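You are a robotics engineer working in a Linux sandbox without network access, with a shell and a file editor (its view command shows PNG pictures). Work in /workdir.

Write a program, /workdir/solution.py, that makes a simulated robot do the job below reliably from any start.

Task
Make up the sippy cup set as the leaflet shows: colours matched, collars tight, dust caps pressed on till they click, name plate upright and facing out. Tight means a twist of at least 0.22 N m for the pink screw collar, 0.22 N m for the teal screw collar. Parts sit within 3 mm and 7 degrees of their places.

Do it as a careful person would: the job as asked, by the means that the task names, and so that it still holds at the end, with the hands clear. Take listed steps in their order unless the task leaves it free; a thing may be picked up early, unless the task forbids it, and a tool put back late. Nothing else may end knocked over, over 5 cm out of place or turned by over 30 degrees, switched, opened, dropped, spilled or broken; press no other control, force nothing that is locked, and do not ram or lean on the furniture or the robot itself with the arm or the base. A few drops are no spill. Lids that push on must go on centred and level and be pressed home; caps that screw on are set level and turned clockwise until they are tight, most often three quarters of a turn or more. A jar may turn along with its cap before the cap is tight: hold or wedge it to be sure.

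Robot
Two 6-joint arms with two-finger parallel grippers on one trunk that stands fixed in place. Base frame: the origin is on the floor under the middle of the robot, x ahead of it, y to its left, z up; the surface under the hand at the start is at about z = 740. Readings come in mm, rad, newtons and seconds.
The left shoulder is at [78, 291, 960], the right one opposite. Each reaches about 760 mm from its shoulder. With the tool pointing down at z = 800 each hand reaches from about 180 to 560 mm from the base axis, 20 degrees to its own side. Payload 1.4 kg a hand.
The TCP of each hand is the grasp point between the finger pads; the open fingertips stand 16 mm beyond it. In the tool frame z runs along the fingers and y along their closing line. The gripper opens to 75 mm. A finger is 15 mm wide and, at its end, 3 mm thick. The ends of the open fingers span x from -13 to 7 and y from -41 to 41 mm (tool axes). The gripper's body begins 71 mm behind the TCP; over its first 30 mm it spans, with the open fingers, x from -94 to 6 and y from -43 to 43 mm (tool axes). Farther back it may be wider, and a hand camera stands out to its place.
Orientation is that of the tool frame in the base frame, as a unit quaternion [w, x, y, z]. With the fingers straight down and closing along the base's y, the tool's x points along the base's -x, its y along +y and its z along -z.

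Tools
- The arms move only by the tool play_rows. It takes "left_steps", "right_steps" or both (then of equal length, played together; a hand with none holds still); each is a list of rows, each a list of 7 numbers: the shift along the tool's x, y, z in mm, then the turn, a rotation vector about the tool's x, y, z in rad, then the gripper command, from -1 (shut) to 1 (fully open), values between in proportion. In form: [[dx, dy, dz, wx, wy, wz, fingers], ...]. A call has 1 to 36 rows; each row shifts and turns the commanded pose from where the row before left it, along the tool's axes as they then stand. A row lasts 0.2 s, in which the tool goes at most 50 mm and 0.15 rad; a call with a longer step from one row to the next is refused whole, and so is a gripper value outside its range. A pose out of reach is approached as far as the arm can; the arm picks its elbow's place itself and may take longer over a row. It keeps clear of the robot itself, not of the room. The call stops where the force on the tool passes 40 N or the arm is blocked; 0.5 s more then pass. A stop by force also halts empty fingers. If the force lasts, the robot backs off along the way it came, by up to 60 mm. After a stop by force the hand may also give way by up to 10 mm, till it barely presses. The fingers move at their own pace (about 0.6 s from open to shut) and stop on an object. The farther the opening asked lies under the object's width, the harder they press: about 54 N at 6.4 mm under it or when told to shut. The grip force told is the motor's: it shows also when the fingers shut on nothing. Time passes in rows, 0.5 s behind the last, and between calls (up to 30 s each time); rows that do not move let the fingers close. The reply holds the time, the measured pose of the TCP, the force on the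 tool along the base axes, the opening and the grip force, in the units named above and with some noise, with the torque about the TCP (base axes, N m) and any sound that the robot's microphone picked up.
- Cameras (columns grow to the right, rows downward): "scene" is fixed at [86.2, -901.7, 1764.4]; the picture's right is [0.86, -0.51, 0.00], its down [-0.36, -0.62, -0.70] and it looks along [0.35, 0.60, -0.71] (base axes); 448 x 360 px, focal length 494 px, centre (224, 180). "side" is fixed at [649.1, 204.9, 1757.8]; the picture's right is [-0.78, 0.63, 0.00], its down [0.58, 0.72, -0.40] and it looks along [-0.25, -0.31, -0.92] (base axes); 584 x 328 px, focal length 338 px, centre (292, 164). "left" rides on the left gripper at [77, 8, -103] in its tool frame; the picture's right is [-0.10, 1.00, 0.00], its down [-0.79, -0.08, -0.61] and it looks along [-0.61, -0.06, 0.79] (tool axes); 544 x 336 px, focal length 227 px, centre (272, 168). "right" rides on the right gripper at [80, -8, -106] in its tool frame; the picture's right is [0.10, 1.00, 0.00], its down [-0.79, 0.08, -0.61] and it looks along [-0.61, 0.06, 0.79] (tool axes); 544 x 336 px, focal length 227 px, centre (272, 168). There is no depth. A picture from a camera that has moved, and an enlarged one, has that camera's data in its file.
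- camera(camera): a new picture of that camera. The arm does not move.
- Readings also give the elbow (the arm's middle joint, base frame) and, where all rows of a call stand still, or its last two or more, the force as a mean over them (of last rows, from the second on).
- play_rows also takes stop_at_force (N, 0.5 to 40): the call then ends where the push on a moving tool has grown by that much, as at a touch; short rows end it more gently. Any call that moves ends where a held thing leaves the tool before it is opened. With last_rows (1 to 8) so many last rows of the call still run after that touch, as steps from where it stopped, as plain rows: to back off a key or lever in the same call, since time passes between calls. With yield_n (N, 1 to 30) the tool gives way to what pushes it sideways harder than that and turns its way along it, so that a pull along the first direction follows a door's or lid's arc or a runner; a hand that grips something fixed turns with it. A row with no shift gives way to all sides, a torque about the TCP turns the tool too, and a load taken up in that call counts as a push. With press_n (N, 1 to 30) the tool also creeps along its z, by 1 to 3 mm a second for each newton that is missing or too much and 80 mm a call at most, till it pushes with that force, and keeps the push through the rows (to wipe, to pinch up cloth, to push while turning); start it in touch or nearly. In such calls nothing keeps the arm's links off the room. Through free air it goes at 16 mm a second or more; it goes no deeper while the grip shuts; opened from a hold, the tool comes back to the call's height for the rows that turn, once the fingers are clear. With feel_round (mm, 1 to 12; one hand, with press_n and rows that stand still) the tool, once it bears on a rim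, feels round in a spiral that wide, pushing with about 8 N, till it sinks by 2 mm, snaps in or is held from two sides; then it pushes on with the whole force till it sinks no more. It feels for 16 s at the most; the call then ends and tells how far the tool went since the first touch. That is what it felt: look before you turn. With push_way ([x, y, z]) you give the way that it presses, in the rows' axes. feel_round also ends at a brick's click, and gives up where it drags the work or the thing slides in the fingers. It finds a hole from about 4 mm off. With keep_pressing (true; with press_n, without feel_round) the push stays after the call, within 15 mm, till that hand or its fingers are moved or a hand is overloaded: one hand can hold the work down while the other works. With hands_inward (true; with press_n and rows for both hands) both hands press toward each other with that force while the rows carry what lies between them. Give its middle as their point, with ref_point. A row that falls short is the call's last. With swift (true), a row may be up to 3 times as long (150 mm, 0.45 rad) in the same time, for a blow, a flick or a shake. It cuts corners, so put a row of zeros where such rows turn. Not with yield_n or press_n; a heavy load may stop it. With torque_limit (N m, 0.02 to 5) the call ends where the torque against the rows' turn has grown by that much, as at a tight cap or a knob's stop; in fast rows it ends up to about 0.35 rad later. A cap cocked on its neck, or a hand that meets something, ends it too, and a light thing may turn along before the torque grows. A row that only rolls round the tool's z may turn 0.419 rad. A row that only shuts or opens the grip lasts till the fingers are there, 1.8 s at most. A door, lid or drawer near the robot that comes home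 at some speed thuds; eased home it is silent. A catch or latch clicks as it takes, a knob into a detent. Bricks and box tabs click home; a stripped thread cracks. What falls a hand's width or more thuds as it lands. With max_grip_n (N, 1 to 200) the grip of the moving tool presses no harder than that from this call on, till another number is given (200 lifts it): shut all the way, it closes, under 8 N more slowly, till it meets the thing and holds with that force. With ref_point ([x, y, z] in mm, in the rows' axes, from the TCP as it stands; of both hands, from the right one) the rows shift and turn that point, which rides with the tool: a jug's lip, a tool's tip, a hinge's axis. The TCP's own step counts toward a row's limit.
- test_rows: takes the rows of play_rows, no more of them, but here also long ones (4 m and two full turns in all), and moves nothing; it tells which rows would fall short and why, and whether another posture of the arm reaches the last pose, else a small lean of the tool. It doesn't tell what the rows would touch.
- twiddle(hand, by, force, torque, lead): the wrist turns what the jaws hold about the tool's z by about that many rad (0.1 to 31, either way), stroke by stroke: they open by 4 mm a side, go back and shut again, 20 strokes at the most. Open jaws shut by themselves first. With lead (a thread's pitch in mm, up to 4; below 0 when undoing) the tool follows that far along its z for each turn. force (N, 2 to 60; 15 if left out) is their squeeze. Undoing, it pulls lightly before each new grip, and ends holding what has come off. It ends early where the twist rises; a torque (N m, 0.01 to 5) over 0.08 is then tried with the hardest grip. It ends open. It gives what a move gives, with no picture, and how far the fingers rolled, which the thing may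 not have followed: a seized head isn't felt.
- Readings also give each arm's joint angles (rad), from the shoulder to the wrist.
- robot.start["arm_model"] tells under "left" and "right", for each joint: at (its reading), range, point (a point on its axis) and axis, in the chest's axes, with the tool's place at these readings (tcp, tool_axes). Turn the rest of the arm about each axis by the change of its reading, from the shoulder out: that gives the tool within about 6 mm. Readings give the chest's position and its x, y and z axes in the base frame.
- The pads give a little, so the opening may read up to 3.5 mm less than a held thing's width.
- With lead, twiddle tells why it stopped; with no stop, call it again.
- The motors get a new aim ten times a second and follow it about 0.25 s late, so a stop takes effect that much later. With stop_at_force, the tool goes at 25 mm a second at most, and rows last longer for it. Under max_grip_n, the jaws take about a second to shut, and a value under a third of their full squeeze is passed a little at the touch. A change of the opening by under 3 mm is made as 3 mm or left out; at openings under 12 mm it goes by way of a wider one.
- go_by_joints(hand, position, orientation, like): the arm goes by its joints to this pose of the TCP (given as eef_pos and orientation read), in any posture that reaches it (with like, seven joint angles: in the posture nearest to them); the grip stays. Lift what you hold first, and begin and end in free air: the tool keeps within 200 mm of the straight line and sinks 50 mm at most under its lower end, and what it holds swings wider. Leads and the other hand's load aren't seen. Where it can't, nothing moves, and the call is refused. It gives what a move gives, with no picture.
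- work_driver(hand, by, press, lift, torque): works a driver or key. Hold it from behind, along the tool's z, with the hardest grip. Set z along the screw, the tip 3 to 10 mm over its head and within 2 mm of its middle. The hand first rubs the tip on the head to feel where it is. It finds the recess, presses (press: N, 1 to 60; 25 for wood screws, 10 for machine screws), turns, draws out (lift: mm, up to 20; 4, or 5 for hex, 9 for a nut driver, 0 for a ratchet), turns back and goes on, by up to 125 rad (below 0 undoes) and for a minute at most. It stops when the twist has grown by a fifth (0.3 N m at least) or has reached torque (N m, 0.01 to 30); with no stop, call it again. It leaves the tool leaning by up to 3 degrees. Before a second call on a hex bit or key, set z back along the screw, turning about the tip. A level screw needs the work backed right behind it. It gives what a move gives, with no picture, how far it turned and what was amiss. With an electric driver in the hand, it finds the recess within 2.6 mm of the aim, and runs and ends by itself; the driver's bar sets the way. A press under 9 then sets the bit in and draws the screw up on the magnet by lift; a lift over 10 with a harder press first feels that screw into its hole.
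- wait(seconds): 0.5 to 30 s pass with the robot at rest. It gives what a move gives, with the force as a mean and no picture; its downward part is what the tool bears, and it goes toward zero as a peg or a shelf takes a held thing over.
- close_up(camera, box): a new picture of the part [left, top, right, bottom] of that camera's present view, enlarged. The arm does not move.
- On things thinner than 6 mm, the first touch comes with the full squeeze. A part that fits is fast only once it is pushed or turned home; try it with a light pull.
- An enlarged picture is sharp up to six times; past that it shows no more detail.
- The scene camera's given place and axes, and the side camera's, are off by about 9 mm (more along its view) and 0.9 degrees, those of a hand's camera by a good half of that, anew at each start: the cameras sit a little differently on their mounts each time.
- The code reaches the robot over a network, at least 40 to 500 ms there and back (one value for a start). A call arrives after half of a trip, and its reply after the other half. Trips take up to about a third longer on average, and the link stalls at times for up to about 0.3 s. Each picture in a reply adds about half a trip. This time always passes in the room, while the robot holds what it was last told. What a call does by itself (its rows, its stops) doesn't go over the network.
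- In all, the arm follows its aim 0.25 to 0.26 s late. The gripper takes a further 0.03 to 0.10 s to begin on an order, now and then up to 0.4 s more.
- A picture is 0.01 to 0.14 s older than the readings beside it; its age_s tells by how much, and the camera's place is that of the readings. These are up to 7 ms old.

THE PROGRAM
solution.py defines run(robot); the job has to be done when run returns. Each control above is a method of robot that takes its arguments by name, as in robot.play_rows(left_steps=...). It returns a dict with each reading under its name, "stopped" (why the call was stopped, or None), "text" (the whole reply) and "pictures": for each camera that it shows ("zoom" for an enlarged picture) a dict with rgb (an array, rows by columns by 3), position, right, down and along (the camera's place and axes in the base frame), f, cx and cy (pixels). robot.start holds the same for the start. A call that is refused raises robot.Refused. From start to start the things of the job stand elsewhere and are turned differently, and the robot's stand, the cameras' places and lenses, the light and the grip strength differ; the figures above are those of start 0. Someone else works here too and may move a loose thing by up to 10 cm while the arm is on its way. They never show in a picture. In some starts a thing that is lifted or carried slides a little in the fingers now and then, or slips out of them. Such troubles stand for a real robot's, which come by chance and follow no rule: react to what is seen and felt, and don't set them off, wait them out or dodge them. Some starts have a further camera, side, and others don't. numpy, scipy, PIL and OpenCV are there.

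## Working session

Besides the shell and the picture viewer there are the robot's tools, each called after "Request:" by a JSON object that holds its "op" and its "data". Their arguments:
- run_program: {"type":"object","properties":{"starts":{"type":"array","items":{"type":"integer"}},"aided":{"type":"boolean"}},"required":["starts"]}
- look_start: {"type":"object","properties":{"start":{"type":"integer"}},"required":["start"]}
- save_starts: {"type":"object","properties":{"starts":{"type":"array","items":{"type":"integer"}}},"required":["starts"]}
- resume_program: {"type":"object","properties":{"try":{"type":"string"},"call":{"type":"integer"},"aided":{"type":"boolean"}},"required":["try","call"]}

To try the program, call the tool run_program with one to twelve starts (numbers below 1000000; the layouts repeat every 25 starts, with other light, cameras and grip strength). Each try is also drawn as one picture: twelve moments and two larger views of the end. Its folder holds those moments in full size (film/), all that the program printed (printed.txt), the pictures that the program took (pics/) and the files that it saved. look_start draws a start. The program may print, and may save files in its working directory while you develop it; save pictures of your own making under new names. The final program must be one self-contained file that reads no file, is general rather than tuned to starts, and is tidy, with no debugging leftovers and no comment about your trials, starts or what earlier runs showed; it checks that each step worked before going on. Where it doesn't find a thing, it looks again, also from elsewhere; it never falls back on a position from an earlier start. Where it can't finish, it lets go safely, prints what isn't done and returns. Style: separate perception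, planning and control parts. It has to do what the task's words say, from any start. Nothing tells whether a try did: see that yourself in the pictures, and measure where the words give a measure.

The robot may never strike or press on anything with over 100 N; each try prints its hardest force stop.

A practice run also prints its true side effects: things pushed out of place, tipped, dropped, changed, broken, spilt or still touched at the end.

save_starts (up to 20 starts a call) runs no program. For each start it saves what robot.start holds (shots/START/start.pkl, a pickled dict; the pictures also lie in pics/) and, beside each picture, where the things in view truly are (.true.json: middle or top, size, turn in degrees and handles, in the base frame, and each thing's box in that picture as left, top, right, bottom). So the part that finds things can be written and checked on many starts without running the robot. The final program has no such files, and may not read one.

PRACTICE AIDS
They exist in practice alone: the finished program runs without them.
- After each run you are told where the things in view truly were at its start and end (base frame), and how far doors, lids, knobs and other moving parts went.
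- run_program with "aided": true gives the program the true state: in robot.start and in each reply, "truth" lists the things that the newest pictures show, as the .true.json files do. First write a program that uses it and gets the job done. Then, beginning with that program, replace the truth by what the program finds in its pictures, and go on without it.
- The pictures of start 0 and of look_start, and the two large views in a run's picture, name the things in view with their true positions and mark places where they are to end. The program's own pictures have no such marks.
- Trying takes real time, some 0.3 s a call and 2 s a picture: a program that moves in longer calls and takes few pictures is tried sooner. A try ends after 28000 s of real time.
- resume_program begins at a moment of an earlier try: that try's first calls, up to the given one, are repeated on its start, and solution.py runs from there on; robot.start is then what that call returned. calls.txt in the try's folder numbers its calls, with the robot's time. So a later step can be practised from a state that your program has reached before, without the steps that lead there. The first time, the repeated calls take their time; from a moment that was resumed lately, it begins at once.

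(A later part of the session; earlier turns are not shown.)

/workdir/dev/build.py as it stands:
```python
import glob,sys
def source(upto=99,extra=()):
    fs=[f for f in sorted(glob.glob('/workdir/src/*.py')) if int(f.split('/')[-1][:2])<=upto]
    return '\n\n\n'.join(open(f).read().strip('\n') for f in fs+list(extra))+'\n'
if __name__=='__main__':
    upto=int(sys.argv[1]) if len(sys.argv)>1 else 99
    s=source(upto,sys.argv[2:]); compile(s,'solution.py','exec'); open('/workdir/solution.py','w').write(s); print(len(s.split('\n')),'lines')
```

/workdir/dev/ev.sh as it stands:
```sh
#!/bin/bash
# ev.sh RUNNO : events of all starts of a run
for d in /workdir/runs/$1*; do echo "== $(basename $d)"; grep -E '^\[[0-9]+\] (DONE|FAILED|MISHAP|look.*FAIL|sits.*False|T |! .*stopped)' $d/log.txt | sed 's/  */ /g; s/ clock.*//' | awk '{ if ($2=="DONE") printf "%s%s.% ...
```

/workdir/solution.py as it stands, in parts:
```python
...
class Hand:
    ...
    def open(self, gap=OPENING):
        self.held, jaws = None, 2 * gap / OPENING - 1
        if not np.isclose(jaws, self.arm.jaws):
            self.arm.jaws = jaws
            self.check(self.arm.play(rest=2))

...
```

```bash
cd /workdir && python3 dev/build.py 99 dev/x_dbg.py && wc -l solution.py && python3 -c "import ast;ast.parse(open('solution.py').read())" && cat dev/x_dbg.py | head -120
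```

```text
2733 lines
2732 solution.py
import pickle,time,traceback,os,sys
np.set_printoptions(precision=1,suppress=True,linewidth=200,legacy="1.25")
LOGF=open('log.txt','w');PICS=[];CALLS=[0];TRUTH={};Q={}
def log(*a): print('[%d]'%CALLS[0],*a,file=LOGF,flush=True)
class Spy:
    def __init__(s,r): s.r=r;s.start=r.start;s.Refused=r.Refused
    def __getattr__(s,n):
        f=getattr(s.r,n)
        def g(**k):
            CALLS[0]+=1;o=f(**k)
            for t in o.get('truth') or []: TRUTH[t['name']+(str(round(t['centre'][1]/60)) if 'spout' in t['name'] or 'block' in t['name'] else '')]=t
            if n not in('camera','close_up'):
                sd='left' if 'left_steps' in k else 'right';Q['clock']=o['clock']
                extra=[l for l in o['text'].split('\n') if l and not l.startswith(('clock','left_','right_','chest','truth','left joints','right joints'))]
                log('   ',n,sd[0],len(k.get(sd+'_steps',[])),{a:b for a,b in k.items() if 'steps' not in a} or '',np.array(o[sd+'_eef_pos']),'F',np.array(o[sd+'_contact_force']),'M',o[sd+'_moment'],'gap',o[sd+'_finger_gap'],o[sd+'_grip_force'],o['stopped'] or '',' '.join(extra)[:400])
            return o
        return g
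def _draw(im,view,P,col):
    for u in view.project(P)[0]:
        if abs(u).max()<5000: cv2.circle(im,(int(u[0]*16),int(u[1]*16)),14,col,-1,cv2.LINE_AA,4)
def snap(view,things,others,label):
    im=np.clip(view.rgb,0,255).astype('u1')
    for t,c in zip(things,((255,255,0),(255,0,0),(0,255,0),(0,255,0))):
        if t: _draw(im,view,t.outline(view,others,9)[0],c)
    cv2.putText(im,'%d %s'%(CALLS[0],label),(4,16),0,.5,(0,255,255),1);os.makedirs('dbg',exist_ok=True);cv2.imwrite('dbg/%04d.jpg'%CALLS[0],im[:,:,::-1])
def D(A,B): return difference(A,B)*[1,1,1,57.3,57.3,57.3]
def pack(v): return (cv2.imencode('.png',np.clip(v.rgb,0,255).astype('u1'))[1],v.f,v.centre,v.pose)
def things_of(sc): return [(t.name,t.kind,t.pose,t.doubt,t.colour) for t in sc.others()]
_track=track
def track(thing,steps,views,*a):
    p=thing.pose;r=_track(thing,steps,views,*a);Q['stand' if len(views)==1 else 'target']=(round(r[0],2),D(thing.pose,p));return r
_th=track_held
def track_held(*a):
    r=_th(*a);Q['held']=round(r[0],2);return r
_cu=Eye.close_up
def close_up(self,view,P):
    z=_cu(self,view,P);Q['views']=[z,view];return z
Eye.close_up=close_up
_look=Eye.look
def look(self,target=None,held=None,steps=(),spot=None):
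    t0=self.tool;p0=target and target.pose;h0=held and held.pose;before=things_of(self.scene)
    for k in('stand','target','held'): Q.pop(k,None)
    ok=_look(self,target,held,steps,spot);views=Q['views'];load=held and held.at(self.tool@held.pose)
    s=Q.get('stand');t=Q.get('target')
    log('look',self.arm.side[0],'' if ok else 'FAIL','dtool',D(self.tool,t0)[:3],*(('|',target.name,t[0],t[1],target.pose[:3,3]) if t else ()),*(('| stand',s[0],s[1][[0,1,5]]) if s else ()),*(('| held',Q['held'],D(held.pose,h0)) if held else ()))
    snap(views[0],[target,load],self.scene.others()+([load] if load else []),'%s %s'%(target and target.name,t and t[0]))
    PICS.append(dict(call=CALLS[0],views=[pack(v) for v in views],mount=self.calibration.mount,gap=self.arm.gap,target=target and target.name,held=held and (held.name,held.kind,held.pose,held.colour,h0,held.doubt),things=things_of(self.scene),before=before,p0=p0))
    return ok
Eye.look=look
def _wrap(cls,name,fmt):
    f=cls[name] if isinstance(cls,dict) else getattr(cls,name)
    def g(*a,**k):
        log('>',name,fmt(*a))
        try: return f(*a,**k)
        except Mishap as e: log('! ',name,e);raise
    if isinstance(cls,dict): cls[name]=g
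    else: setattr(cls,name,g)
_wrap(Hand,'approach',lambda s,t,g:(s.side,t.name,g.family,t.pose[:3,3],round(lean(t.pose)/DEG)))
_wrap(Hand,'line_up',lambda s,a,seat,h,w:(h,w))
_wrap(Hand,'lower',lambda s,a,seat,h,*f:(h,f,'miss',D(shifted(a.pose@seat,UP*h),s.load.pose)))
_wrap(Hand,'set_down',lambda s,a,seat:(a.name,(a.pose@seat)[:3,3]))
_wrap(Hand,'peck',lambda *a:'')
_wrap(Hand,'withdraw',lambda s:s.side if s.grasp else '-')
_wrap(Hand,'travel',lambda s,T,*a:(s.side,T[:3,3]))
_wrap(Job,'survey',lambda s:'')
_wrap(Job,'inspect',lambda s,t,*a:t.name)
_wrap(globals(),'screw',lambda h,c,g,a,t:(c.name,g.family,round(a/DEG),round(t.angle/DEG)))
_wrap(globals(),'swivel',lambda h,c,g,a:(c.name,g.family,round(a/DEG)))
_wrap(globals(),'press_on',lambda h,c,g:(c.name,g.family))
_note=Thread.note
def note(self,step,twist):
    _note(self,step,twist);log('twist',round(self.angle/DEG),'%.2f'%twist,'run %.2f'%np.median(self.running),'snug'*bool(self.snug),'TIGHT'*bool(self.tight))
Thread.note=note
_sits=sits
def sits(t,p):
    r=_sits(t,p)
    if length((t.pose-p)[:3,3])<40: log('sits',t.name,r,D(t.pose,p))
    return r
_find=Scene.find
def find(self,thing,views):
    was=self.things.get(thing.name);was=was and was.pose;_find(self,thing,views);t=self.things.get(thing.name)
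    if was is None or t is None or length((was-t.pose)[:3,3])>3: log('find',thing.name,t and t.pose[:3,3],t and round(lean(t.pose)/DEG),'was',None if was is None else was[:3,3])
Scene.find=find
_mb=Scene.move_board
def move_board(self,m):
    log('MISHAP(no) board slid',D(m@self.things['board'].pose,self.things['board'].pose));_mb(self,m)
Scene.move_board=move_board
_hs=has_strayed
def has_strayed(t,*a):
    r=_hs(t,*a)
    if r: log('MISHAP(no) strayed',t.name)
    return r
_stock=Scene.take_stock
def take_stock(self,views):
    pickle.dump(([(*pack(v),v.mount) for v in views],things_of(self),self.riders,self.clutter.outside),open('survey_%d.pkl'%CALLS[0],'wb'));_stock(self,views)
Scene.take_stock=take_stock
_ach=Job.achieve
def achieve(self,step,*a):
    nm=(step.args[0] if hasattr(step,'args') else step.__name__)+' '+a[0]
    if SKIP:
        if SKIP[0]==nm: SKIP.pop()
        return True
    log('STEP',nm);r=_ach(self,step,*a);log('DONE' if r else 'FAILED',nm,'clock',Q.get('clock'));save_state(self,nm);return r
Job.achieve=achieve;SKIP=[]
_fh=Job.free_hands
def free_hands(self):
    e=sys.exc_info()[1]
    if e: log('MISHAP',e)
    _fh(self)
Job.free_hands=free_hands
def save_state(job,tag):
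    S=dict(things=things_of(job.scene),riders=job.scene.riders,clutter=job.scene.clutter.outside,call=CALLS[0],hands={},tag=tag,rim=True)
    for s,h in job.hands.items():
        c=h.eye.calibration;S['hands'][s]=dict(balance=h.eye.balance,told=c.told_mount,mount=c.mount,sights=c.sights,solver=c.solver,weights=getattr(c,'weights',None),fix=h.eye.fix,aim=h.arm.aim,sag=h.arm.sag,jaws=h.arm.jaws,parked=h.parked)
    pickle.dump(S,open('state_%d.pkl'%CALLS[0],'wb'))
def restore(job,S):
    if not S.get('rim'):
        S['things']=[(a[0],a[1],a[2]@frame(UP*46) if a[1]=='ring' else a[2],*a[3:]) for a in S['things']];S['riders']={n:p@frame(UP*46) if 'ring' in n else p for n,p in S['riders'].items()}
    job.scene.things={a[0]:Thing(*a) for a in S['things']};job.scene.clutter.outside=S['clutter'];job.scene.riders=S['riders'];job.scene.stale=False
    for s,h in job.hands.items():
```

Request:
{"op": "run_program", "data": {"starts": [200,201,202,203,204,205,206,207,208,209,222,263]}}

```text
start 200: the program ran to its end; ended at 1549 s after 1171 calls; force stops 0; side effects: none; picture: runs/037_start200/film.png
truly, at the start (base frame, mm): bamboo gift stand middle [486.0, -315.0, 762.0], turned -90.0 degrees; pink sippy cup middle [460.0, -123.0, 804.0], turned -122.0 degrees; pink handle ring middle [311.0, 227.0, 770.0], turned 11.0 degrees; drinking spout middle [428.0, 285.0, 758.0], turned 126.0 degrees; teal sippy cup middle [493.0, -25.0, 804.0], turned -90.0 degrees; teal handle ring middle [373.0, 39.0, 779.0], turned -90.0 degrees; drinking spout middle [562.0, 231.0, 762.0], turned -21.0 degrees; name plate middle [365.0, -385.0, 772.0], turned -90.0 degrees; pink screw collar middle [373.0, -80.0, 759.0], turned 90.0 degrees; pink dust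 cap middle [558.0, 89.0, 763.0], turned 143.0 degrees; teal screw collar middle [351.0, -151.0, 759.0], turned 4.0 degrees; teal dust cap middle [377.0, -276.0, 766.0], turned 78.0 degrees; wooden block middle [373.0, 187.0, 776.0], turned -90.0 degrees; wooden block middle [373.0, 39.0, 776.0], turned -90.0 degrees; black kit board middle [435.0, -115.0, 751.0], turned -90.0 degrees
truly, at the end (base frame, mm): bamboo gift stand middle [489.0, -314.0, 762.0], turned -90.0 degrees; pink sippy cup middle [497.0, -246.0, 816.0], turned -168.0 degrees; pink handle ring middle [497.0, -246.0, 829.0], turned -91.0 degrees; drinking spout middle [497.0, -383.0, 883.0], turned -17.0 degrees; teal sippy cup middle [497.0, -383.0, 816.0], turned -82.0 degrees; teal handle ring middle [496.0, -383.0, 829.0], turned -90.0 degrees; drinking spout middle [498.0, -246.0, 883.0], turned -133.0 degrees; name plate middle [449.0, -313.0, 784.0], turned -90.0 degrees; pink screw collar middle [497.0, -246.0, 871.0], turned -142.0 degrees; pink dust cap middle [497.0, -246.0, 894.0], turned 149.0 degrees; teal screw collar middle [497.0, -383.0, 871.0], turned 140.0 degrees; teal dust cap middle [497.0, -383.0, 894.0], turned 68.0 degrees; wooden block middle [374.0, 187.0, 776.0], turned -90.0 degrees; black kit board middle [436.0, -115.0, 751.0], turned -90.0 degrees
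Taking stock: the teal spout is not where it should be.
The sippy cup set is made up.

start 201: the program ran to its end; ended at 1750 s after 1339 calls; force stops 0; side effects: none; picture: runs/037_start201/film.png
truly, at the start (base frame, mm): bamboo gift stand middle [536.0, -265.0, 762.0], turned -90.0 degrees; pink sippy cup middle [543.0, -65.0, 804.0], turned -90.0 degrees; pink handle ring middle [408.0, 269.0, 761.0], turned 15.0 degrees; drinking spout middle [606.0, 311.0, 763.0], turned 58.0 degrees; teal sippy cup middle [543.0, 25.0, 804.0], turned -90.0 degrees; teal handle ring middle [423.0, 89.0, 779.0], turned -90.0 degrees; drinking spout middle [637.0, 176.0, 758.0], turned 133.0 degrees; name plate middle [415.0, -335.0, 772.0], turned -90.0 degrees; pink screw collar middle [445.0, -40.0, 759.0], turned -60.0 degrees; pink dust cap middle [543.0, 110.0, 766.0], turned 90.0 degrees; teal screw collar middle [389.0, -139.0, 759.0], turned 31.0 degrees; teal dust cap middle [350.0, -303.0, 761.0], turned 154.0 degrees; wooden block middle [423.0, 89.0, 776.0], turned -90.0 degrees; black kit board middle [485.0, -65.0, 751.0], turned -90.0 degrees; wooden block middle [423.0, 237.0, 776.0], turned -90.0 degrees
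truly, at the end (base frame, mm): bamboo gift stand middle [542.0, -263.0, 762.0], turned -90.0 degrees; pink sippy cup middle [549.0, -196.0, 816.0], turned 72.0 degrees; pink handle ring middle [549.0, -196.0, 829.0], turned -91.0 degrees; drinking spout middle [549.0, -196.0, 883.0], turned -176.0 degrees; teal sippy cup middle [548.0, -332.0, 816.0], turned 145.0 degrees; teal handle ring middle [550.0, -332.0, 829.0], turned 88.0 degrees; drinking spout middle [549.0, -331.0, 883.0], turned -121.0 degrees; name plate middle [501.0, -264.0, 784.0], turned -90.0 degrees; pink screw collar middle [549.0, -196.0, 871.0], turned -86.0 degrees; pink dust cap middle [549.0, -196.0, 894.0], turned 100.0 degrees; teal screw collar middle [548.0, -332.0, 871.0], turned 7.0 degrees; teal dust cap middle [548.0, -332.0, 894.0], turned -141.0 degrees; wooden block middle [424.0, 237.0, 776.0], turned -90.0 degrees
Taking stock: the plate has swung round in the fingers.
The sippy cup set is made up.

start 202: the program ran to its end; ended at 1602 s after 1286 calls; force stops 0; side effects: none; picture: runs/037_start202/film.png
truly, at the start (base frame, mm): bamboo gift stand middle [536.0, -215.0, 762.0], turned -90.0 degrees; pink sippy cup middle [543.0, -15.0, 804.0], turned -90.0 degrees; pink handle ring middle [373.0, 370.0, 766.0], turned -4.0 degrees; drinking spout middle [640.0, 331.0, 758.0], turned 115.0 degrees; teal sippy cup middle [543.0, 75.0, 804.0], turned -90.0 degrees; teal handle ring middle [423.0, 139.0, 779.0], turned -90.0 degrees; drinking spout middle [548.0, 321.0, 767.0], turned -5.0 degrees; name plate middle [415.0, -285.0, 772.0], turned -90.0 degrees; pink screw collar middle [467.0, 19.0, 759.0], turned -91.0 degrees; pink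 dust cap middle [559.0, 158.0, 766.0], turned 144.0 degrees; teal screw collar middle [407.0, -97.0, 759.0], turned -9.0 degrees; teal dust cap middle [395.0, -193.0, 766.0], turned 160.0 degrees; wooden block middle [423.0, 287.0, 776.0], turned -90.0 degrees; wooden block middle [423.0, 139.0, 776.0], turned -90.0 degrees; black kit board middle [485.0, -15.0, 751.0], turned -90.0 degrees
truly, at the end (base frame, mm): bamboo gift stand middle [542.0, -213.0, 762.0], turned -90.0 degrees; pink sippy cup middle [551.0, -145.0, 816.0], turned -117.0 degrees; pink handle ring middle [552.0, -145.0, 829.0], turned -90.0 degrees; drinking spout middle [551.0, -145.0, 883.0], turned -5.0 degrees; teal sippy cup middle [550.0, -281.0, 816.0], turned -83.0 degrees; teal handle ring middle [550.0, -282.0, 829.0], turned -91.0 degrees; drinking spout middle [549.0, -281.0, 883.0], turned -103.0 degrees; name plate middle [502.0, -213.0, 784.0], turned -90.0 degrees; pink screw collar middle [551.0, -145.0, 871.0], turned 43.0 degrees; pink dust cap middle [551.0, -145.0, 894.0], turned 15.0 degrees; teal screw collar middle [550.0, -281.0, 871.0], turned 157.0 degrees; teal dust cap middle [550.0, -281.0, 894.0], turned 130.0 degrees; wooden block middle [424.0, 287.0, 776.0], turned -90.0 degrees; wooden block middle [424.0, 139.0, 776.0], turned -90.0 degrees
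The sippy cup set is made up.

start 203: the program ran to its end; ended at 1583 s after 1321 calls; force stops 0; side effects: none; picture: runs/037_start203/film.png
truly, at the start (base frame, mm): bamboo gift stand middle [536.0, -165.0, 762.0], turned -90.0 degrees; pink sippy cup middle [589.0, 43.0, 804.0], turned -112.0 degrees; pink handle ring middle [569.0, 439.0, 766.0], turned 179.0 degrees; drinking spout middle [608.0, 262.0, 763.0], turned -92.0 degrees; teal sippy cup middle [543.0, 125.0, 804.0], turned -90.0 degrees; teal handle ring middle [423.0, 189.0, 779.0], turned -90.0 degrees; drinking spout middle [508.0, 336.0, 767.0], turned 53.0 degrees; name plate middle [415.0, -235.0, 772.0], turned -90.0 degrees; pink screw collar middle [448.0, 68.0, 759.0], turned 60.0 degrees; pink dust cap middle [501.0, 211.0, 766.0], turned 44.0 degrees; teal screw collar middle [423.0, -20.0, 759.0], turned 90.0 degrees; teal dust cap middle [389.0, -117.0, 766.0], turned -149.0 degrees; wooden block middle [423.0, 189.0, 776.0], turned -90.0 degrees; black kit board middle [485.0, 35.0, 751.0], turned -90.0 degrees; wooden block middle [423.0, 337.0, 776.0], turned -90.0 degrees
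truly, at the end (base frame, mm): bamboo gift stand middle [546.0, -161.0, 762.0], turned -90.0 degrees; pink sippy cup middle [554.0, -92.0, 816.0], turned -86.0 degrees; pink handle ring middle [553.0, -92.0, 829.0], turned 90.0 degrees; drinking spout middle [553.0, -93.0, 883.0], turned -109.0 degrees; teal sippy cup middle [553.0, -228.0, 816.0], turned -63.0 degrees; teal handle ring middle [552.0, -229.0, 829.0], turned -90.0 degrees; drinking spout middle [553.0, -228.0, 883.0], turned 34.0 degrees; name plate middle [506.0, -161.0, 784.0], turned -90.0 degrees; pink screw collar middle [554.0, -92.0, 871.0], turned -167.0 degrees; pink dust cap middle [554.0, -92.0, 894.0], turned 76.0 degrees; teal screw collar middle [553.0, -228.0, 871.0], turned -114.0 degrees; teal dust cap middle [553.0, -228.0, 894.0], turned -174.0 degrees; wooden block middle [424.0, 338.0, 776.0], turned -90.0 degrees; wooden block middle [425.0, 190.0, 776.0], turned -90.0 degrees
The sippy cup set is made up.

start 204: the program ran to its end; ended at 2153 s after 1281 calls; force stops 0; side effects: none; picture: runs/037_start204/film.png
truly, at the start (base frame, mm): bamboo gift stand middle [542.0, -325.0, 762.0], turned -90.0 degrees; pink sippy cup middle [551.0, -125.0, 804.0], turned -90.0 degrees; pink handle ring middle [589.0, 188.0, 770.0], turned 162.0 degrees; drinking spout middle [405.0, 292.0, 758.0], turned 152.0 degrees; teal sippy cup middle [551.0, -35.0, 804.0], turned -90.0 degrees; teal handle ring middle [432.0, 30.0, 779.0], turned -90.0 degrees; drinking spout middle [594.0, 286.0, 758.0], turned -84.0 degrees; name plate middle [421.0, -394.0, 772.0], turned -90.0 degrees; pink screw collar middle [411.0, -98.0, 759.0], turned -161.0 degrees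; pink dust cap middle [505.0, 64.0, 766.0], turned -180.0 degrees; teal screw collar middle [395.0, -199.0, 759.0], turned 90.0 degrees; teal dust cap middle [349.0, -413.0, 757.0], turned 39.0 degrees; wooden block middle [433.0, 178.0, 776.0], turned -90.0 degrees; wooden block middle [432.0, 30.0, 776.0], turned -90.0 degrees; black kit board middle [493.0, -125.0, 751.0], turned -90.0 degrees
truly, at the end (base frame, mm): bamboo gift stand middle [551.0, -324.0, 762.0], turned -91.0 degrees; pink sippy cup middle [560.0, -256.0, 816.0], turned -84.0 degrees; pink handle ring middle [560.0, -257.0, 829.0], turned 87.0 degrees; drinking spout middle [561.0, -257.0, 883.0], turned 79.0 degrees; teal sippy cup middle [557.0, -391.0, 816.0], turned -79.0 degrees; teal handle ring middle [558.0, -391.0, 829.0], turned -91.0 degrees; drinking spout middle [558.0, -392.0, 883.0], turned 109.0 degrees; name plate middle [512.0, -324.0, 784.0], turned -91.0 degrees; pink screw collar middle [560.0, -256.0, 871.0], turned -12.0 degrees; pink dust cap middle [560.0, -256.0, 894.0], turned 173.0 degrees; teal screw collar middle [557.0, -391.0, 871.0], turned -103.0 degrees; teal dust cap middle [557.0, -391.0, 894.0], turned 48.0 degrees; wooden block middle [434.0, 178.0, 776.0], turned -90.0 degrees
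The sippy cup set is made up.

start 205: the program ran to its end; ended at 1669 s after 1304 calls; force stops 0; side effects: none; picture: runs/037_start205/film.png
truly, at the start (base frame, mm): bamboo gift stand middle [536.0, -165.0, 762.0], turned -90.0 degrees; pink sippy cup middle [560.0, 19.0, 804.0], turned 5.0 degrees; pink handle ring middle [473.0, 457.0, 755.0], turned -61.0 degrees; drinking spout middle [636.0, 287.0, 758.0], turned -160.0 degrees; teal sippy cup middle [513.0, 92.0, 804.0], turned -89.0 degrees; teal handle ring middle [423.0, 189.0, 779.0], turned -90.0 degrees; drinking spout middle [552.0, 277.0, 767.0], turned -112.0 degrees; name plate middle [415.0, -235.0, 772.0], turned -90.0 degrees; pink screw collar middle [387.0, 70.0, 759.0], turned 166.0 degrees; pink dust cap middle [543.0, 210.0, 766.0], turned 90.0 degrees; teal screw collar middle [406.0, -40.0, 759.0], turned -179.0 degrees; teal dust cap middle [387.0, -129.0, 766.0], turned 49.0 degrees; wooden block middle [423.0, 189.0, 776.0], turned -90.0 degrees; wooden block middle [423.0, 337.0, 776.0], turned -90.0 degrees; black kit board middle [485.0, 35.0, 751.0], turned -90.0 degrees
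truly, at the end (base frame, mm): bamboo gift stand middle [545.0, -162.0, 762.0], turned -90.0 degrees; pink sippy cup middle [553.0, -94.0, 816.0], turned 38.0 degrees; pink handle ring middle [554.0, -94.0, 829.0], turned -90.0 degrees; drinking spout middle [554.0, -94.0, 883.0], turned -130.0 degrees; teal sippy cup middle [552.0, -231.0, 816.0], turned -80.0 degrees; teal handle ring middle [552.0, -231.0, 829.0], turned -92.0 degrees; drinking spout middle [551.0, -230.0, 883.0], turned 150.0 degrees; name plate middle [505.0, -163.0, 784.0], turned -90.0 degrees; pink screw collar middle [553.0, -94.0, 871.0], turned -27.0 degrees; pink dust cap middle [553.0, -94.0, 894.0], turned 117.0 degrees; teal screw collar middle [552.0, -231.0, 871.0], turned -43.0 degrees; teal dust cap middle [552.0, -231.0, 894.0], turned 13.0 degrees; wooden block middle [424.0, 337.0, 776.0], turned -90.0 degrees; wooden block middle [425.0, 189.0, 776.0], turned -90.0 degrees
Taking stock: something has been moved.
The sippy cup set is made up.

start 206: the program ran to its end; ended at 1964 s after 1180 calls; force stops 0; side effects: none; picture: runs/037_start206/film.png
truly, at the start (base frame, mm): bamboo gift stand middle [536.0, -215.0, 762.0], turned -90.0 degrees; pink sippy cup middle [569.0, -13.0, 804.0], turned 73.0 degrees; pink handle ring middle [362.0, 336.0, 766.0], turned 78.0 degrees; drinking spout middle [535.0, 241.0, 767.0], turned -1.0 degrees; teal sippy cup middle [543.0, 75.0, 804.0], turned -90.0 degrees; teal handle ring middle [423.0, 139.0, 779.0], turned -90.0 degrees; drinking spout middle [643.0, 332.0, 758.0], turned 61.0 degrees; name plate middle [415.0, -285.0, 772.0], turned -90.0 degrees; pink screw collar middle [423.0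, 20.0, 759.0], turned 90.0 degrees; pink dust cap middle [604.0, 166.0, 764.0], turned 5.0 degrees; teal screw collar middle [423.0, -70.0, 759.0], turned 90.0 degrees; teal dust cap middle [354.0, -295.0, 762.0], turned -85.0 degrees; wooden block middle [423.0, 139.0, 776.0], turned -90.0 degrees; wooden block middle [423.0, 287.0, 776.0], turned -90.0 degrees; black kit board middle [485.0, -15.0, 751.0], turned -90.0 degrees
truly, at the end (base frame, mm): bamboo gift stand middle [545.0, -213.0, 762.0], turned -91.0 degrees; pink sippy cup middle [553.0, -144.0, 816.0], turned 93.0 degrees; pink handle ring middle [553.0, -145.0, 829.0], turned 90.0 degrees; drinking spout middle [552.0, -281.0, 883.0], turned -120.0 degrees; teal sippy cup middle [553.0, -281.0, 816.0], turned -128.0 degrees; teal handle ring middle [552.0, -281.0, 829.0], turned -88.0 degrees; drinking spout middle [554.0, -145.0, 883.0], turned -15.0 degrees; name plate middle [505.0, -213.0, 784.0], turned -90.0 degrees; pink screw collar middle [553.0, -144.0, 871.0], turned -139.0 degrees; pink dust cap middle [553.0, -144.0, 894.0], turned 0.0 degrees; teal screw collar middle [553.0, -281.0, 871.0], turned 164.0 degrees; teal dust cap middle [553.0, -281.0, 894.0], turned -24.0 degrees; wooden block middle [424.0, 287.0, 776.0], turned -90.0 degrees; wooden block middle [425.0, 139.0, 776.0], turned -90.0 degrees
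The sippy cup set is made up.

start 207: the program ran to its end; ended at 1600 s after 1119 calls; force stops 0; side effects: none; picture: runs/037_start207/film.png
truly, at the start (base frame, mm): bamboo gift stand middle [486.0, -315.0, 762.0], turned -90.0 degrees; pink sippy cup middle [464.0, -109.0, 804.0], turned 42.0 degrees; pink handle ring middle [405.0, 290.0, 766.0], turned 174.0 degrees; drinking spout middle [565.0, 206.0, 759.0], turned -2.0 degrees; teal sippy cup middle [493.0, -25.0, 804.0], turned -90.0 degrees; teal handle ring middle [373.0, 39.0, 779.0], turned -90.0 degrees; drinking spout middle [569.0, 270.0, 758.0], turned -86.0 degrees; name plate middle [365.0, -385.0, 772.0], turned -90.0 degrees; pink screw collar middle [373.0, -80.0, 759.0], turned 90.0 degrees; pink dust cap middle [451.0, 87.0, 766.0], turned -163.0 degrees; teal screw collar middle [373.0, -170.0, 759.0], turned 90.0 degrees; teal dust cap middle [303.0, -352.0, 762.0], turned -31.0 degrees; wooden block middle [373.0, 187.0, 776.0], turned -90.0 degrees; wooden block middle [373.0, 39.0, 776.0], turned -90.0 degrees; black kit board middle [435.0, -115.0, 751.0], turned -90.0 degrees; sippy cup leaflet middle [721.0, -82.0, 873.0], turned -84.0 degrees
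truly, at the end (base frame, mm): bamboo gift stand middle [492.0, -314.0, 762.0], turned -90.0 degrees; pink sippy cup middle [499.0, -246.0, 816.0], turned 37.0 degrees; pink handle ring middle [500.0, -247.0, 829.0], turned 91.0 degrees; drinking spout middle [499.0, -382.0, 883.0], turned -132.0 degrees; teal sippy cup middle [498.0, -383.0, 816.0], turned -112.0 degrees; teal handle ring middle [497.0, -382.0, 829.0], turned -87.0 degrees; drinking spout middle [500.0, -246.0, 883.0], turned 151.0 degrees; name plate middle [452.0, -313.0, 784.0], turned -90.0 degrees; pink screw collar middle [499.0, -246.0, 871.0], turned -115.0 degrees; pink dust cap middle [499.0, -246.0, 894.0], turned -163.0 degrees; teal screw collar middle [498.0, -383.0, 871.0], turned -148.0 degrees; teal dust cap middle [498.0, -383.0, 894.0], turned -40.0 degrees; wooden block middle [374.0, 187.0, 776.0], turned -90.0 degrees; black kit board middle [436.0, -115.0, 751.0], turned -90.0 degrees
Taking stock: something has been moved.
The sippy cup set is made up.

start 208: the program ran to its end; ended at 1721 s after 1070 calls; force stops 0; side effects: none; picture: runs/037_start208/film.png
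truly, at the start (base frame, mm): bamboo gift stand middle [477.0, -361.0, 762.0], turned 91.0 degrees; pink sippy cup middle [404.0, -154.0, 804.0], turned -88.0 degrees; pink handle ring middle [277.0, 231.0, 770.0], turned 122.0 degrees; drinking spout middle [417.0, 155.0, 767.0], turned -7.0 degrees; teal sippy cup middle [443.0, -75.0, 804.0], turned -90.0 degrees; teal handle ring middle [323.0, -11.0, 779.0], turned -90.0 degrees; drinking spout middle [484.0, 241.0, 758.0], turned -33.0 degrees; name plate middle [315.0, -435.0, 772.0], turned -90.0 degrees; pink screw collar middle [499.0, -178.0, 759.0], turned 149.0 degrees; pink dust cap middle [421.0, 15.0, 766.0], turned -79.0 degrees; teal screw collar middle [323.0, -220.0, 759.0], turned 90.0 degrees; teal dust cap middle [328.0, -334.0, 766.0], turned 132.0 degrees; wooden block middle [323.0, -11.0, 776.0], turned -90.0 degrees; wooden block middle [323.0, 137.0, 776.0], turned -90.0 degrees; black kit board middle [385.0, -165.0, 751.0], turned -90.0 degrees; sippy cup leaflet middle [709.0, -200.0, 873.0], turned -87.0 degrees
truly, at the end (base frame, mm): bamboo gift stand middle [483.0, -363.0, 762.0], turned 91.0 degrees; pink sippy cup middle [476.0, -431.0, 816.0], turned -111.0 degrees; pink handle ring middle [476.0, -430.0, 829.0], turned 91.0 degrees; teal sippy cup middle [475.0, -295.0, 816.0], turned 85.0 degrees; teal handle ring middle [475.0, -295.0, 829.0], turned 91.0 degrees; drinking spout middle [475.0, -295.0, 883.0], turned -36.0 degrees; name plate middle [524.0, -363.0, 784.0], turned 91.0 degrees; pink screw collar middle [476.0, -431.0, 871.0], turned -6.0 degrees; pink dust cap middle [476.0, -431.0, 894.0], turned -128.0 degrees; teal screw collar middle [475.0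, -295.0, 871.0], turned 106.0 degrees; teal dust cap middle [475.0, -295.0, 894.0], turned 131.0 degrees; wooden block middle [324.0, 137.0, 776.0], turned -90.0 degrees; black kit board middle [386.0, -165.0, 751.0], turned -90.0 degrees; towel basket middle [585.0, 440.0, 775.0], turned -90.0 degrees
Taking stock: the pink cap is not where it should be.
The sippy cup set is made up.

start 209: the program ran to its end; ended at 1732 s after 1278 calls; force stops 0; side effects: none; picture: runs/037_start209/film.png
truly, at the start (base frame, mm): bamboo gift stand middle [536.0, -265.0, 762.0], turned -90.0 degrees; pink sippy cup middle [594.0, -64.0, 804.0], turned 134.0 degrees; pink handle ring middle [479.0, 340.0, 770.0], turned -113.0 degrees; drinking spout middle [346.0, 218.0, 758.0], turned 12.0 degrees; teal sippy cup middle [676.0, 33.0, 769.0], turned 99.0 degrees; teal handle ring middle [423.0, 89.0, 779.0], turned -90.0 degrees; drinking spout middle [577.0, 192.0, 767.0], turned 170.0 degrees; name plate middle [415.0, -335.0, 772.0], turned -90.0 degrees; pink screw collar middle [423.0, -30.0, 759.0], turned 90.0 degrees; pink dust cap middle [515.0, 109.0, 766.0], turned 32.0 degrees; teal screw collar middle [423.0, -120.0, 759.0], turned 90.0 degrees; teal dust cap middle [356.0, -326.0, 762.0], turned 58.0 degrees; wooden block middle [423.0, 89.0, 776.0], turned -90.0 degrees; wooden block middle [423.0, 237.0, 776.0], turned -90.0 degrees; black kit board middle [485.0, -65.0, 751.0], turned -90.0 degrees
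truly, at the end (base frame, mm): bamboo gift stand middle [544.0, -262.0, 762.0], turned -91.0 degrees; pink sippy cup middle [553.0, -194.0, 816.0], turned -43.0 degrees; pink handle ring middle [553.0, -194.0, 829.0], turned -91.0 degrees; drinking spout middle [552.0, -328.0, 883.0], turned 159.0 degrees; teal sippy cup middle [551.0, -329.0, 816.0], turned 56.0 degrees; teal handle ring middle [550.0, -329.0, 829.0], turned 93.0 degrees; drinking spout middle [554.0, -194.0, 883.0], turned -49.0 degrees; name plate middle [504.0, -262.0, 784.0], turned -90.0 degrees; pink screw collar middle [553.0, -194.0, 871.0], turned 58.0 degrees; pink dust cap middle [553.0, -194.0, 894.0], turned 49.0 degrees; teal screw collar middle [551.0, -329.0, 871.0], turned 80.0 degrees; teal dust cap middle [551.0, -329.0, 894.0], turned 30.0 degrees; wooden block middle [424.0, 238.0, 776.0], turned -90.0 degrees; wooden block middle [424.0, 90.0, 776.0], turned -90.0 degrees
Taking stock: something has been moved.
Taking stock: something has been moved.
The sippy cup set is made up.

start 222: the program ran to its end; ended at 1292 s after 994 calls; force stops 0; side effects: none; picture: runs/037_start222/film.png
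truly, at the start (base frame, mm): bamboo gift stand middle [486.0, -365.0, 762.0], turned -90.0 degrees; pink sippy cup middle [470.0, -171.0, 804.0], turned 111.0 degrees; pink handle ring middle [488.0, 197.0, 770.0], turned -29.0 degrees; drinking spout middle [585.0, 67.0, 758.0], turned 140.0 degrees; teal sippy cup middle [532.0, -82.0, 804.0], turned 161.0 degrees; teal handle ring middle [373.0, -11.0, 779.0], turned -90.0 degrees; drinking spout middle [493.0, 89.0, 767.0], turned -90.0 degrees; name plate middle [365.0, -435.0, 772.0], turned -90.0 degrees; pink screw collar middle [369.0, -140.0, 759.0], turned 74.0 degrees; pink dust cap middle [490.0, 26.0, 766.0], turned -169.0 degrees; teal screw collar middle [373.0, -220.0, 759.0], turned 90.0 degrees; teal dust cap middle [373.0, -305.0, 766.0], turned 90.0 degrees; black kit board middle [435.0, -165.0, 751.0], turned -90.0 degrees; wooden block middle [373.0, -11.0, 776.0], turned -90.0 degrees; wooden block middle [373.0, 137.0, 776.0], turned -90.0 degrees; towel basket middle [635.0, 440.0, 775.0], turned -90.0 degrees
truly, at the end (base frame, mm): bamboo gift stand middle [491.0, -365.0, 762.0], turned -90.0 degrees; pink sippy cup middle [500.0, -296.0, 816.0], turned -111.0 degrees; pink handle ring middle [499.0, -296.0, 829.0], turned 90.0 degrees; drinking spout middle [498.0, -433.0, 883.0], turned 131.0 degrees; teal sippy cup middle [499.0, -433.0, 816.0], turned -164.0 degrees; teal handle ring middle [498.0, -434.0, 829.0], turned -89.0 degrees; drinking spout middle [500.0, -296.0, 883.0], turned 43.0 degrees; name plate middle [451.0, -364.0, 784.0], turned -90.0 degrees; pink screw collar middle [500.0, -296.0, 871.0], turned 29.0 degrees; pink dust cap middle [500.0, -296.0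, 894.0], turned 154.0 degrees; teal screw collar middle [499.0, -433.0, 871.0], turned -103.0 degrees; teal dust cap middle [499.0, -433.0, 894.0], turned 77.0 degrees; wooden block middle [374.0, 137.0, 776.0], turned -90.0 degrees; black kit board middle [436.0, -165.0, 751.0], turned -90.0 degrees
The sippy cup set is made up.

start 263: the program ran to its end; ended at 3275 s after 1581 calls; force stops 0; side effects: none; picture: runs/037_start263/film.png
truly, at the start (base frame, mm): bamboo gift stand middle [486.0, -315.0, 762.0], turned -90.0 degrees; pink sippy cup middle [476.0, -116.0, 804.0], turned 82.0 degrees; pink handle ring middle [358.0, 252.0, 770.0], turned 163.0 degrees; drinking spout middle [591.0, 213.0, 758.0], turned -155.0 degrees; teal sippy cup middle [466.0, -24.0, 804.0], turned -107.0 degrees; teal handle ring middle [373.0, 39.0, 779.0], turned -90.0 degrees; drinking spout middle [502.0, 265.0, 764.0], turned -84.0 degrees; name plate middle [365.0, -385.0, 772.0], turned -90.0 degrees; pink screw collar middle [373.0, -80.0, 759.0], turned 90.0 degrees; pink dust cap middle [471.0, 85.0, 766.0], turned 171.0 degrees; teal screw collar middle [383.0, -175.0, 759.0], turned 91.0 degrees; teal dust cap middle [385.0, -278.0, 766.0], turned -48.0 degrees; wooden block middle [373.0, 39.0, 776.0], turned -90.0 degrees; wooden block middle [373.0, 187.0, 776.0], turned -90.0 degrees; black kit board middle [435.0, -115.0, 751.0], turned -90.0 degrees
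truly, at the end (base frame, mm): bamboo gift stand middle [493.0, -315.0, 762.0], turned -90.0 degrees; pink sippy cup middle [501.0, -246.0, 816.0], turned 70.0 degrees; pink handle ring middle [501.0, -246.0, 829.0], turned 89.0 degrees; drinking spout middle [500.0, -383.0, 883.0], turned 85.0 degrees; teal sippy cup middle [500.0, -383.0, 816.0], turned -129.0 degrees; teal handle ring middle [500.0, -382.0, 829.0], turned -92.0 degrees; drinking spout middle [501.0, -246.0, 883.0], turned 105.0 degrees; name plate middle [452.0, -314.0, 784.0], turned -90.0 degrees; pink screw collar middle [501.0, -246.0, 871.0], turned -122.0 degrees; pink dust cap middle [501.0, -246.0, 894.0], turned 152.0 degrees; teal screw collar middle [500.0, -383.0, 871.0], turned -111.0 degrees; teal dust cap middle [500.0, -383.0, 894.0], turned -59.0 degrees; wooden block middle [374.0, 187.0, 776.0], turned -90.0 degrees
Taking stock: the teal cup is not where it should be.
Taking stock: something has been moved.
Taking stock: the teal ring is not where it should be.
Taking stock: something has been moved.
Taking stock: something has been moved.
The sippy cup set is made up.
```

```bash
cd /workdir && W=150 dev/ev.sh 037 | head -120
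```

```text
== 037_start200
[82]cup.t [141]cup.p [185]ring.t [240]ring.p 
   [246] look l FAIL dtool [ 6.7 -0.1 -0.3] | teal spout 0.03 [0. 0. 0. 0. 0. 0.] [428.4 285.7 740. ]
   [246] MISHAP the teal spout is not where it should be
   [246] FAILED spout teal
[381]spou.p [474]spou.t 
   [538] sits teal collar False [ 1.9 0.4 2.9 0.7 -1.6 0.1]
[703]scre.t [944]scre.p [961]squa.t [983]squa.p [1036]plat. [1102]cap_.t [1163]cap_.p [1167]squa.t [1170]squa.p 
   [1171] T 3000.6441502571106 cpu 287.680713038
== 037_start201
[66]cup.t [118]cup.p [159]ring.t [247]ring.p [338]spou.t [384]spou.p [627]scre.t [914]scre.p [941]squa.t [965]squa.p 
   [1025] sits plate False [ -0.2 -22.3 16.5 -35.6 -0.7 0.2]
   [1028] MISHAP the plate has swung round in the fingers
   [1070] FAILED plate
[1147]plat. [1231]cap_.t [1313]cap_.p [1317]squa.t [1338]squa.p 
   [1339] T 3361.221792459488 cpu 314.158457537
== 037_start202
[76]cup.t [114]cup.p [151]ring.t [239]ring.p [330]spou.t [439]spou.p [675]scre.t [957]scre.p [1000]squa.t [1024]squa.p [1085]plat. [1154]cap_.t 
   [1189] sits pink cap False [ -0.5 1.1 -0.5 -14.1 2.6 2.8]
[1278]cap_.p [1282]squa.t [1285]squa.p 
   [1286] T 3200.4608449935913 cpu 278.507424468
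== 037_start203
[106]cup.t [167]cup.p [226]ring.t [283]ring.p [373]spou.t 
   [415] MISHAP(no) board slid [1.4 1.9 0. 0. 0. 0.2]
[425]spou.p [670]scre.t 
   [740] sits pink collar False [ 2. 2.3 3. -1.2 1.1 0.5]
[1004]scre.p [1042]squa.t [1099]squa.p [1152]plat. [1236]cap_.t [1299]cap_.p [1317]squa.t [1320]squa.p 
   [1321] T 3251.854001045227 cpu 281.358217611
== 037_start204
[69]cup.t [118]cup.p [159]ring.t [245]ring.p [326]spou.t 
   [394] sits pink spout False [-1.6 -2.3 2.6 -7.5 6. 1.5]
[421]spou.p [630]scre.t [867]scre.p [955]squa.t [1008]squa.p [1056]plat. [1131]cap_.t [1202]cap_.p [1277]squa.t [1280]squa.p 
   [1281] T 4037.869849920273 cpu 297.892832899
== 037_start205
[72]cup.t [126]cup.p [210]ring.t 
   [263] MISHAP(no) strayed pink collar
   [263] MISHAP something has been moved
   [263] FAILED ring pink
[343]ring.p [456]spou.t [511]spou.p [723]scre.t [964]scre.p [992]squa.t [1012]squa.p 
   [1052] sits plate False [-1.3 8.4 0. 1.7 0.2 0.3]
   [1085] sits plate False [ 2.2 -10.4 14.1 0. -0.9 0.4]
   [1085] sits plate False [ 2.2 -10.4 14.1 0. -0.9 0.4]
[1137]plat. [1208]cap_.t 
   [1253] MISHAP(no) board slid [ 2.4 3.3 0. 0. 0. -0.1]
[1294]cap_.p [1300]squa.t [1303]squa.p 
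   [1304] T 3295.15855383873 cpu 319.726355232
== 037_start206
[78]cup.t [115]cup.p 
   [157] MISHAP(no) strayed teal collar
[162]ring.t [254]ring.p [325]spou.t [418]spou.p [641]scre.t [905]scre.p [927]squa.t [949]squa.p [1007]plat. [1081]cap_.t [1152]cap_.p [1156]squa.t [1179]squa.p 
   [1180] T 3561.578223466873 cpu 275.421168156
== 037_start207
[64]cup.t [101]cup.p [151]ring.t [241]ring.p [335]spou.t 
   [425] sits pink spout False [-0.4 -2.6 2.8 -7.7 3.1 4.3]
[441]spou.p [622]scre.t [818]scre.p [837]squa.t [884]squa.p 
   [888] MISHAP(no) strayed teal cap
   [888] MISHAP something has been moved
   [888] FAILED plate
[956]plat. [1035]cap_.t [1111]cap_.p [1115]squa.t [1118]squa.p 
   [1119] T 3231.6831018924713 cpu 249.20460115
== 037_start208
[62]cup.t [116]cup.p [167]ring.t [213]ring.p [288]spou.t [350]spou.p [572]scre.t [782]scre.p [803]squa.t [830]squa.p [879]plat. [943]cap_.t 
   [948] look r FAIL dtool [ 0.1 -0.4 0.6] | pink cap 0.06 [0. 0. 0. 0. 0. 0.] [416.3 20.3 749. ]
   [948] MISHAP the pink cap is not where it should be
   [948] FAILED cap_on pink
[1041]cap_.p [1066]squa.t [1069]squa.p 
   [1070] T 3352.871839761734 cpu 286.209032699
== 037_start209
[119]cup.t [175]cup.p [235]ring.t [317]ring.p 
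   [321] MISHAP(no) strayed block 2
   [321] MISHAP something has been moved
   [321] FAILED spout teal
[452]spou.p [494]spou.t [700]scre.t [945]scre.p [1007]squa.t [1027]squa.p 
   [1031] MISHAP(no) strayed teal cap
   [1031] MISHAP something has been moved
   [1031] FAILED plate
[1108]plat. [1178]cap_.t [1256]cap_.p [1260]squa.t [1277]squa.p 
   [1278] T 3334.0130944252014 cpu 293.782954529
== 037_start222
[64]cup.t [98]cup.p [133]ring.t [247]ring.p [291]spou.t [348]spou.p [548]scre.t [774]scre.p [792]squa.t [812]squa.p [865]plat. [921]cap_.t [986]cap_.p [990]squa.t [993]squa.p 
   [994] T 2687.76411819458 cpu 252.689122353
== 037_start263
   [65] MISHAP(no) board slid [-5.7 4.2 0. 0. 0. -0.5]
   [78] MISHAP(no) board slid [ 4.2 -0.2 0. 0. 0. 0.8]
   [81] MISHAP(no) strayed pink cup
   [81] MISHAP(no) strayed teal ring
   [81] look r FAIL dtool [-1.8 2.9 -0.4] | teal cup 0.15 [0. 0. 0. 0. 0. 0.] [451.2 -23.7 749. ]
   [81] MISHAP the teal cup is not where it should be
   [81] FAILED cup teal
   [107] MISHAP(no) board slid [ 1.6 -3.5 0. 0. 0. -0.2]
   [146] MISHAP(no) board slid [-4.4 4.4 0. 0. 0. -0.5]
   [159] MISHAP(no) board slid [ 3. -1.2 0. 0. 0. 0.5]
   [162] MISHAP(no) strayed pink collar
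   [162] MISHAP something has been moved
   [162] FAILED cup pink
   [188] MISHAP(no) board slid [ 1.6 -3. 0. 0. 0. -0.1]
   [227] MISHAP(no) board slid [-5.2 4.4 0. 0. 0. -0.5]
   [240] MISHAP(no) board slid [ 3.3 -0.9 0. 0. 0. 0.7]
[298]cup.t [340]cup.p 
   [343] look r FAIL dtool [-0.1 -0.2 1.5] | teal ring 0.11 [0. 0. 0. 0. 0. 0.] [364.4 47.4 789.2]
   [343] MISHAP the teal ring is not where it should be
   [343] FAILED ring teal
   [408] MISHAP(no) board slid [-3.6 1. 0. 0. 0. -0.6]
   [421] MISHAP(no) board slid [ 3.8 -1.6 0. 0. 0. 0.5]
   [425] MISHAP(no) strayed teal spout
   [425] MISHAP(no) strayed pink spout
   [425] MISHAP(no) strayed block 1
   [425] MISHAP something has been moved
   [425] FAILED ring pink
   [489] MISHAP(no) board slid [-3.5 1.3 0. 0. 0. -0.5]
   [502] MISHAP(no) board slid [ 3. -0.5 0. 0. 0. 0.6]
   [506] MISHAP(no) strayed pink ring
   [506] MISHAP something has been moved
   [571] MISHAP(no) board slid [-3. 0.2 0. 0. 0. -0.7]
   [584] MISHAP(no) board slid [ 3.7 -1.3 0. 0. 0. 0.5]
[619]ring.t [710]ring.p 
   [751] MISHAP(no) strayed pink cap
[837]spou.t [927]spou.p [1106]scre.t 
   [1157] sits pink collar False [ 1. 1.7 4.2 -0.1 -0.1 0.2]
[1339]scre.p [1358]squa.t [1377]squa.p [1439]plat. [1508]cap_.t [1573]cap_.p [1577]squa.t [1580]squa.p 
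```

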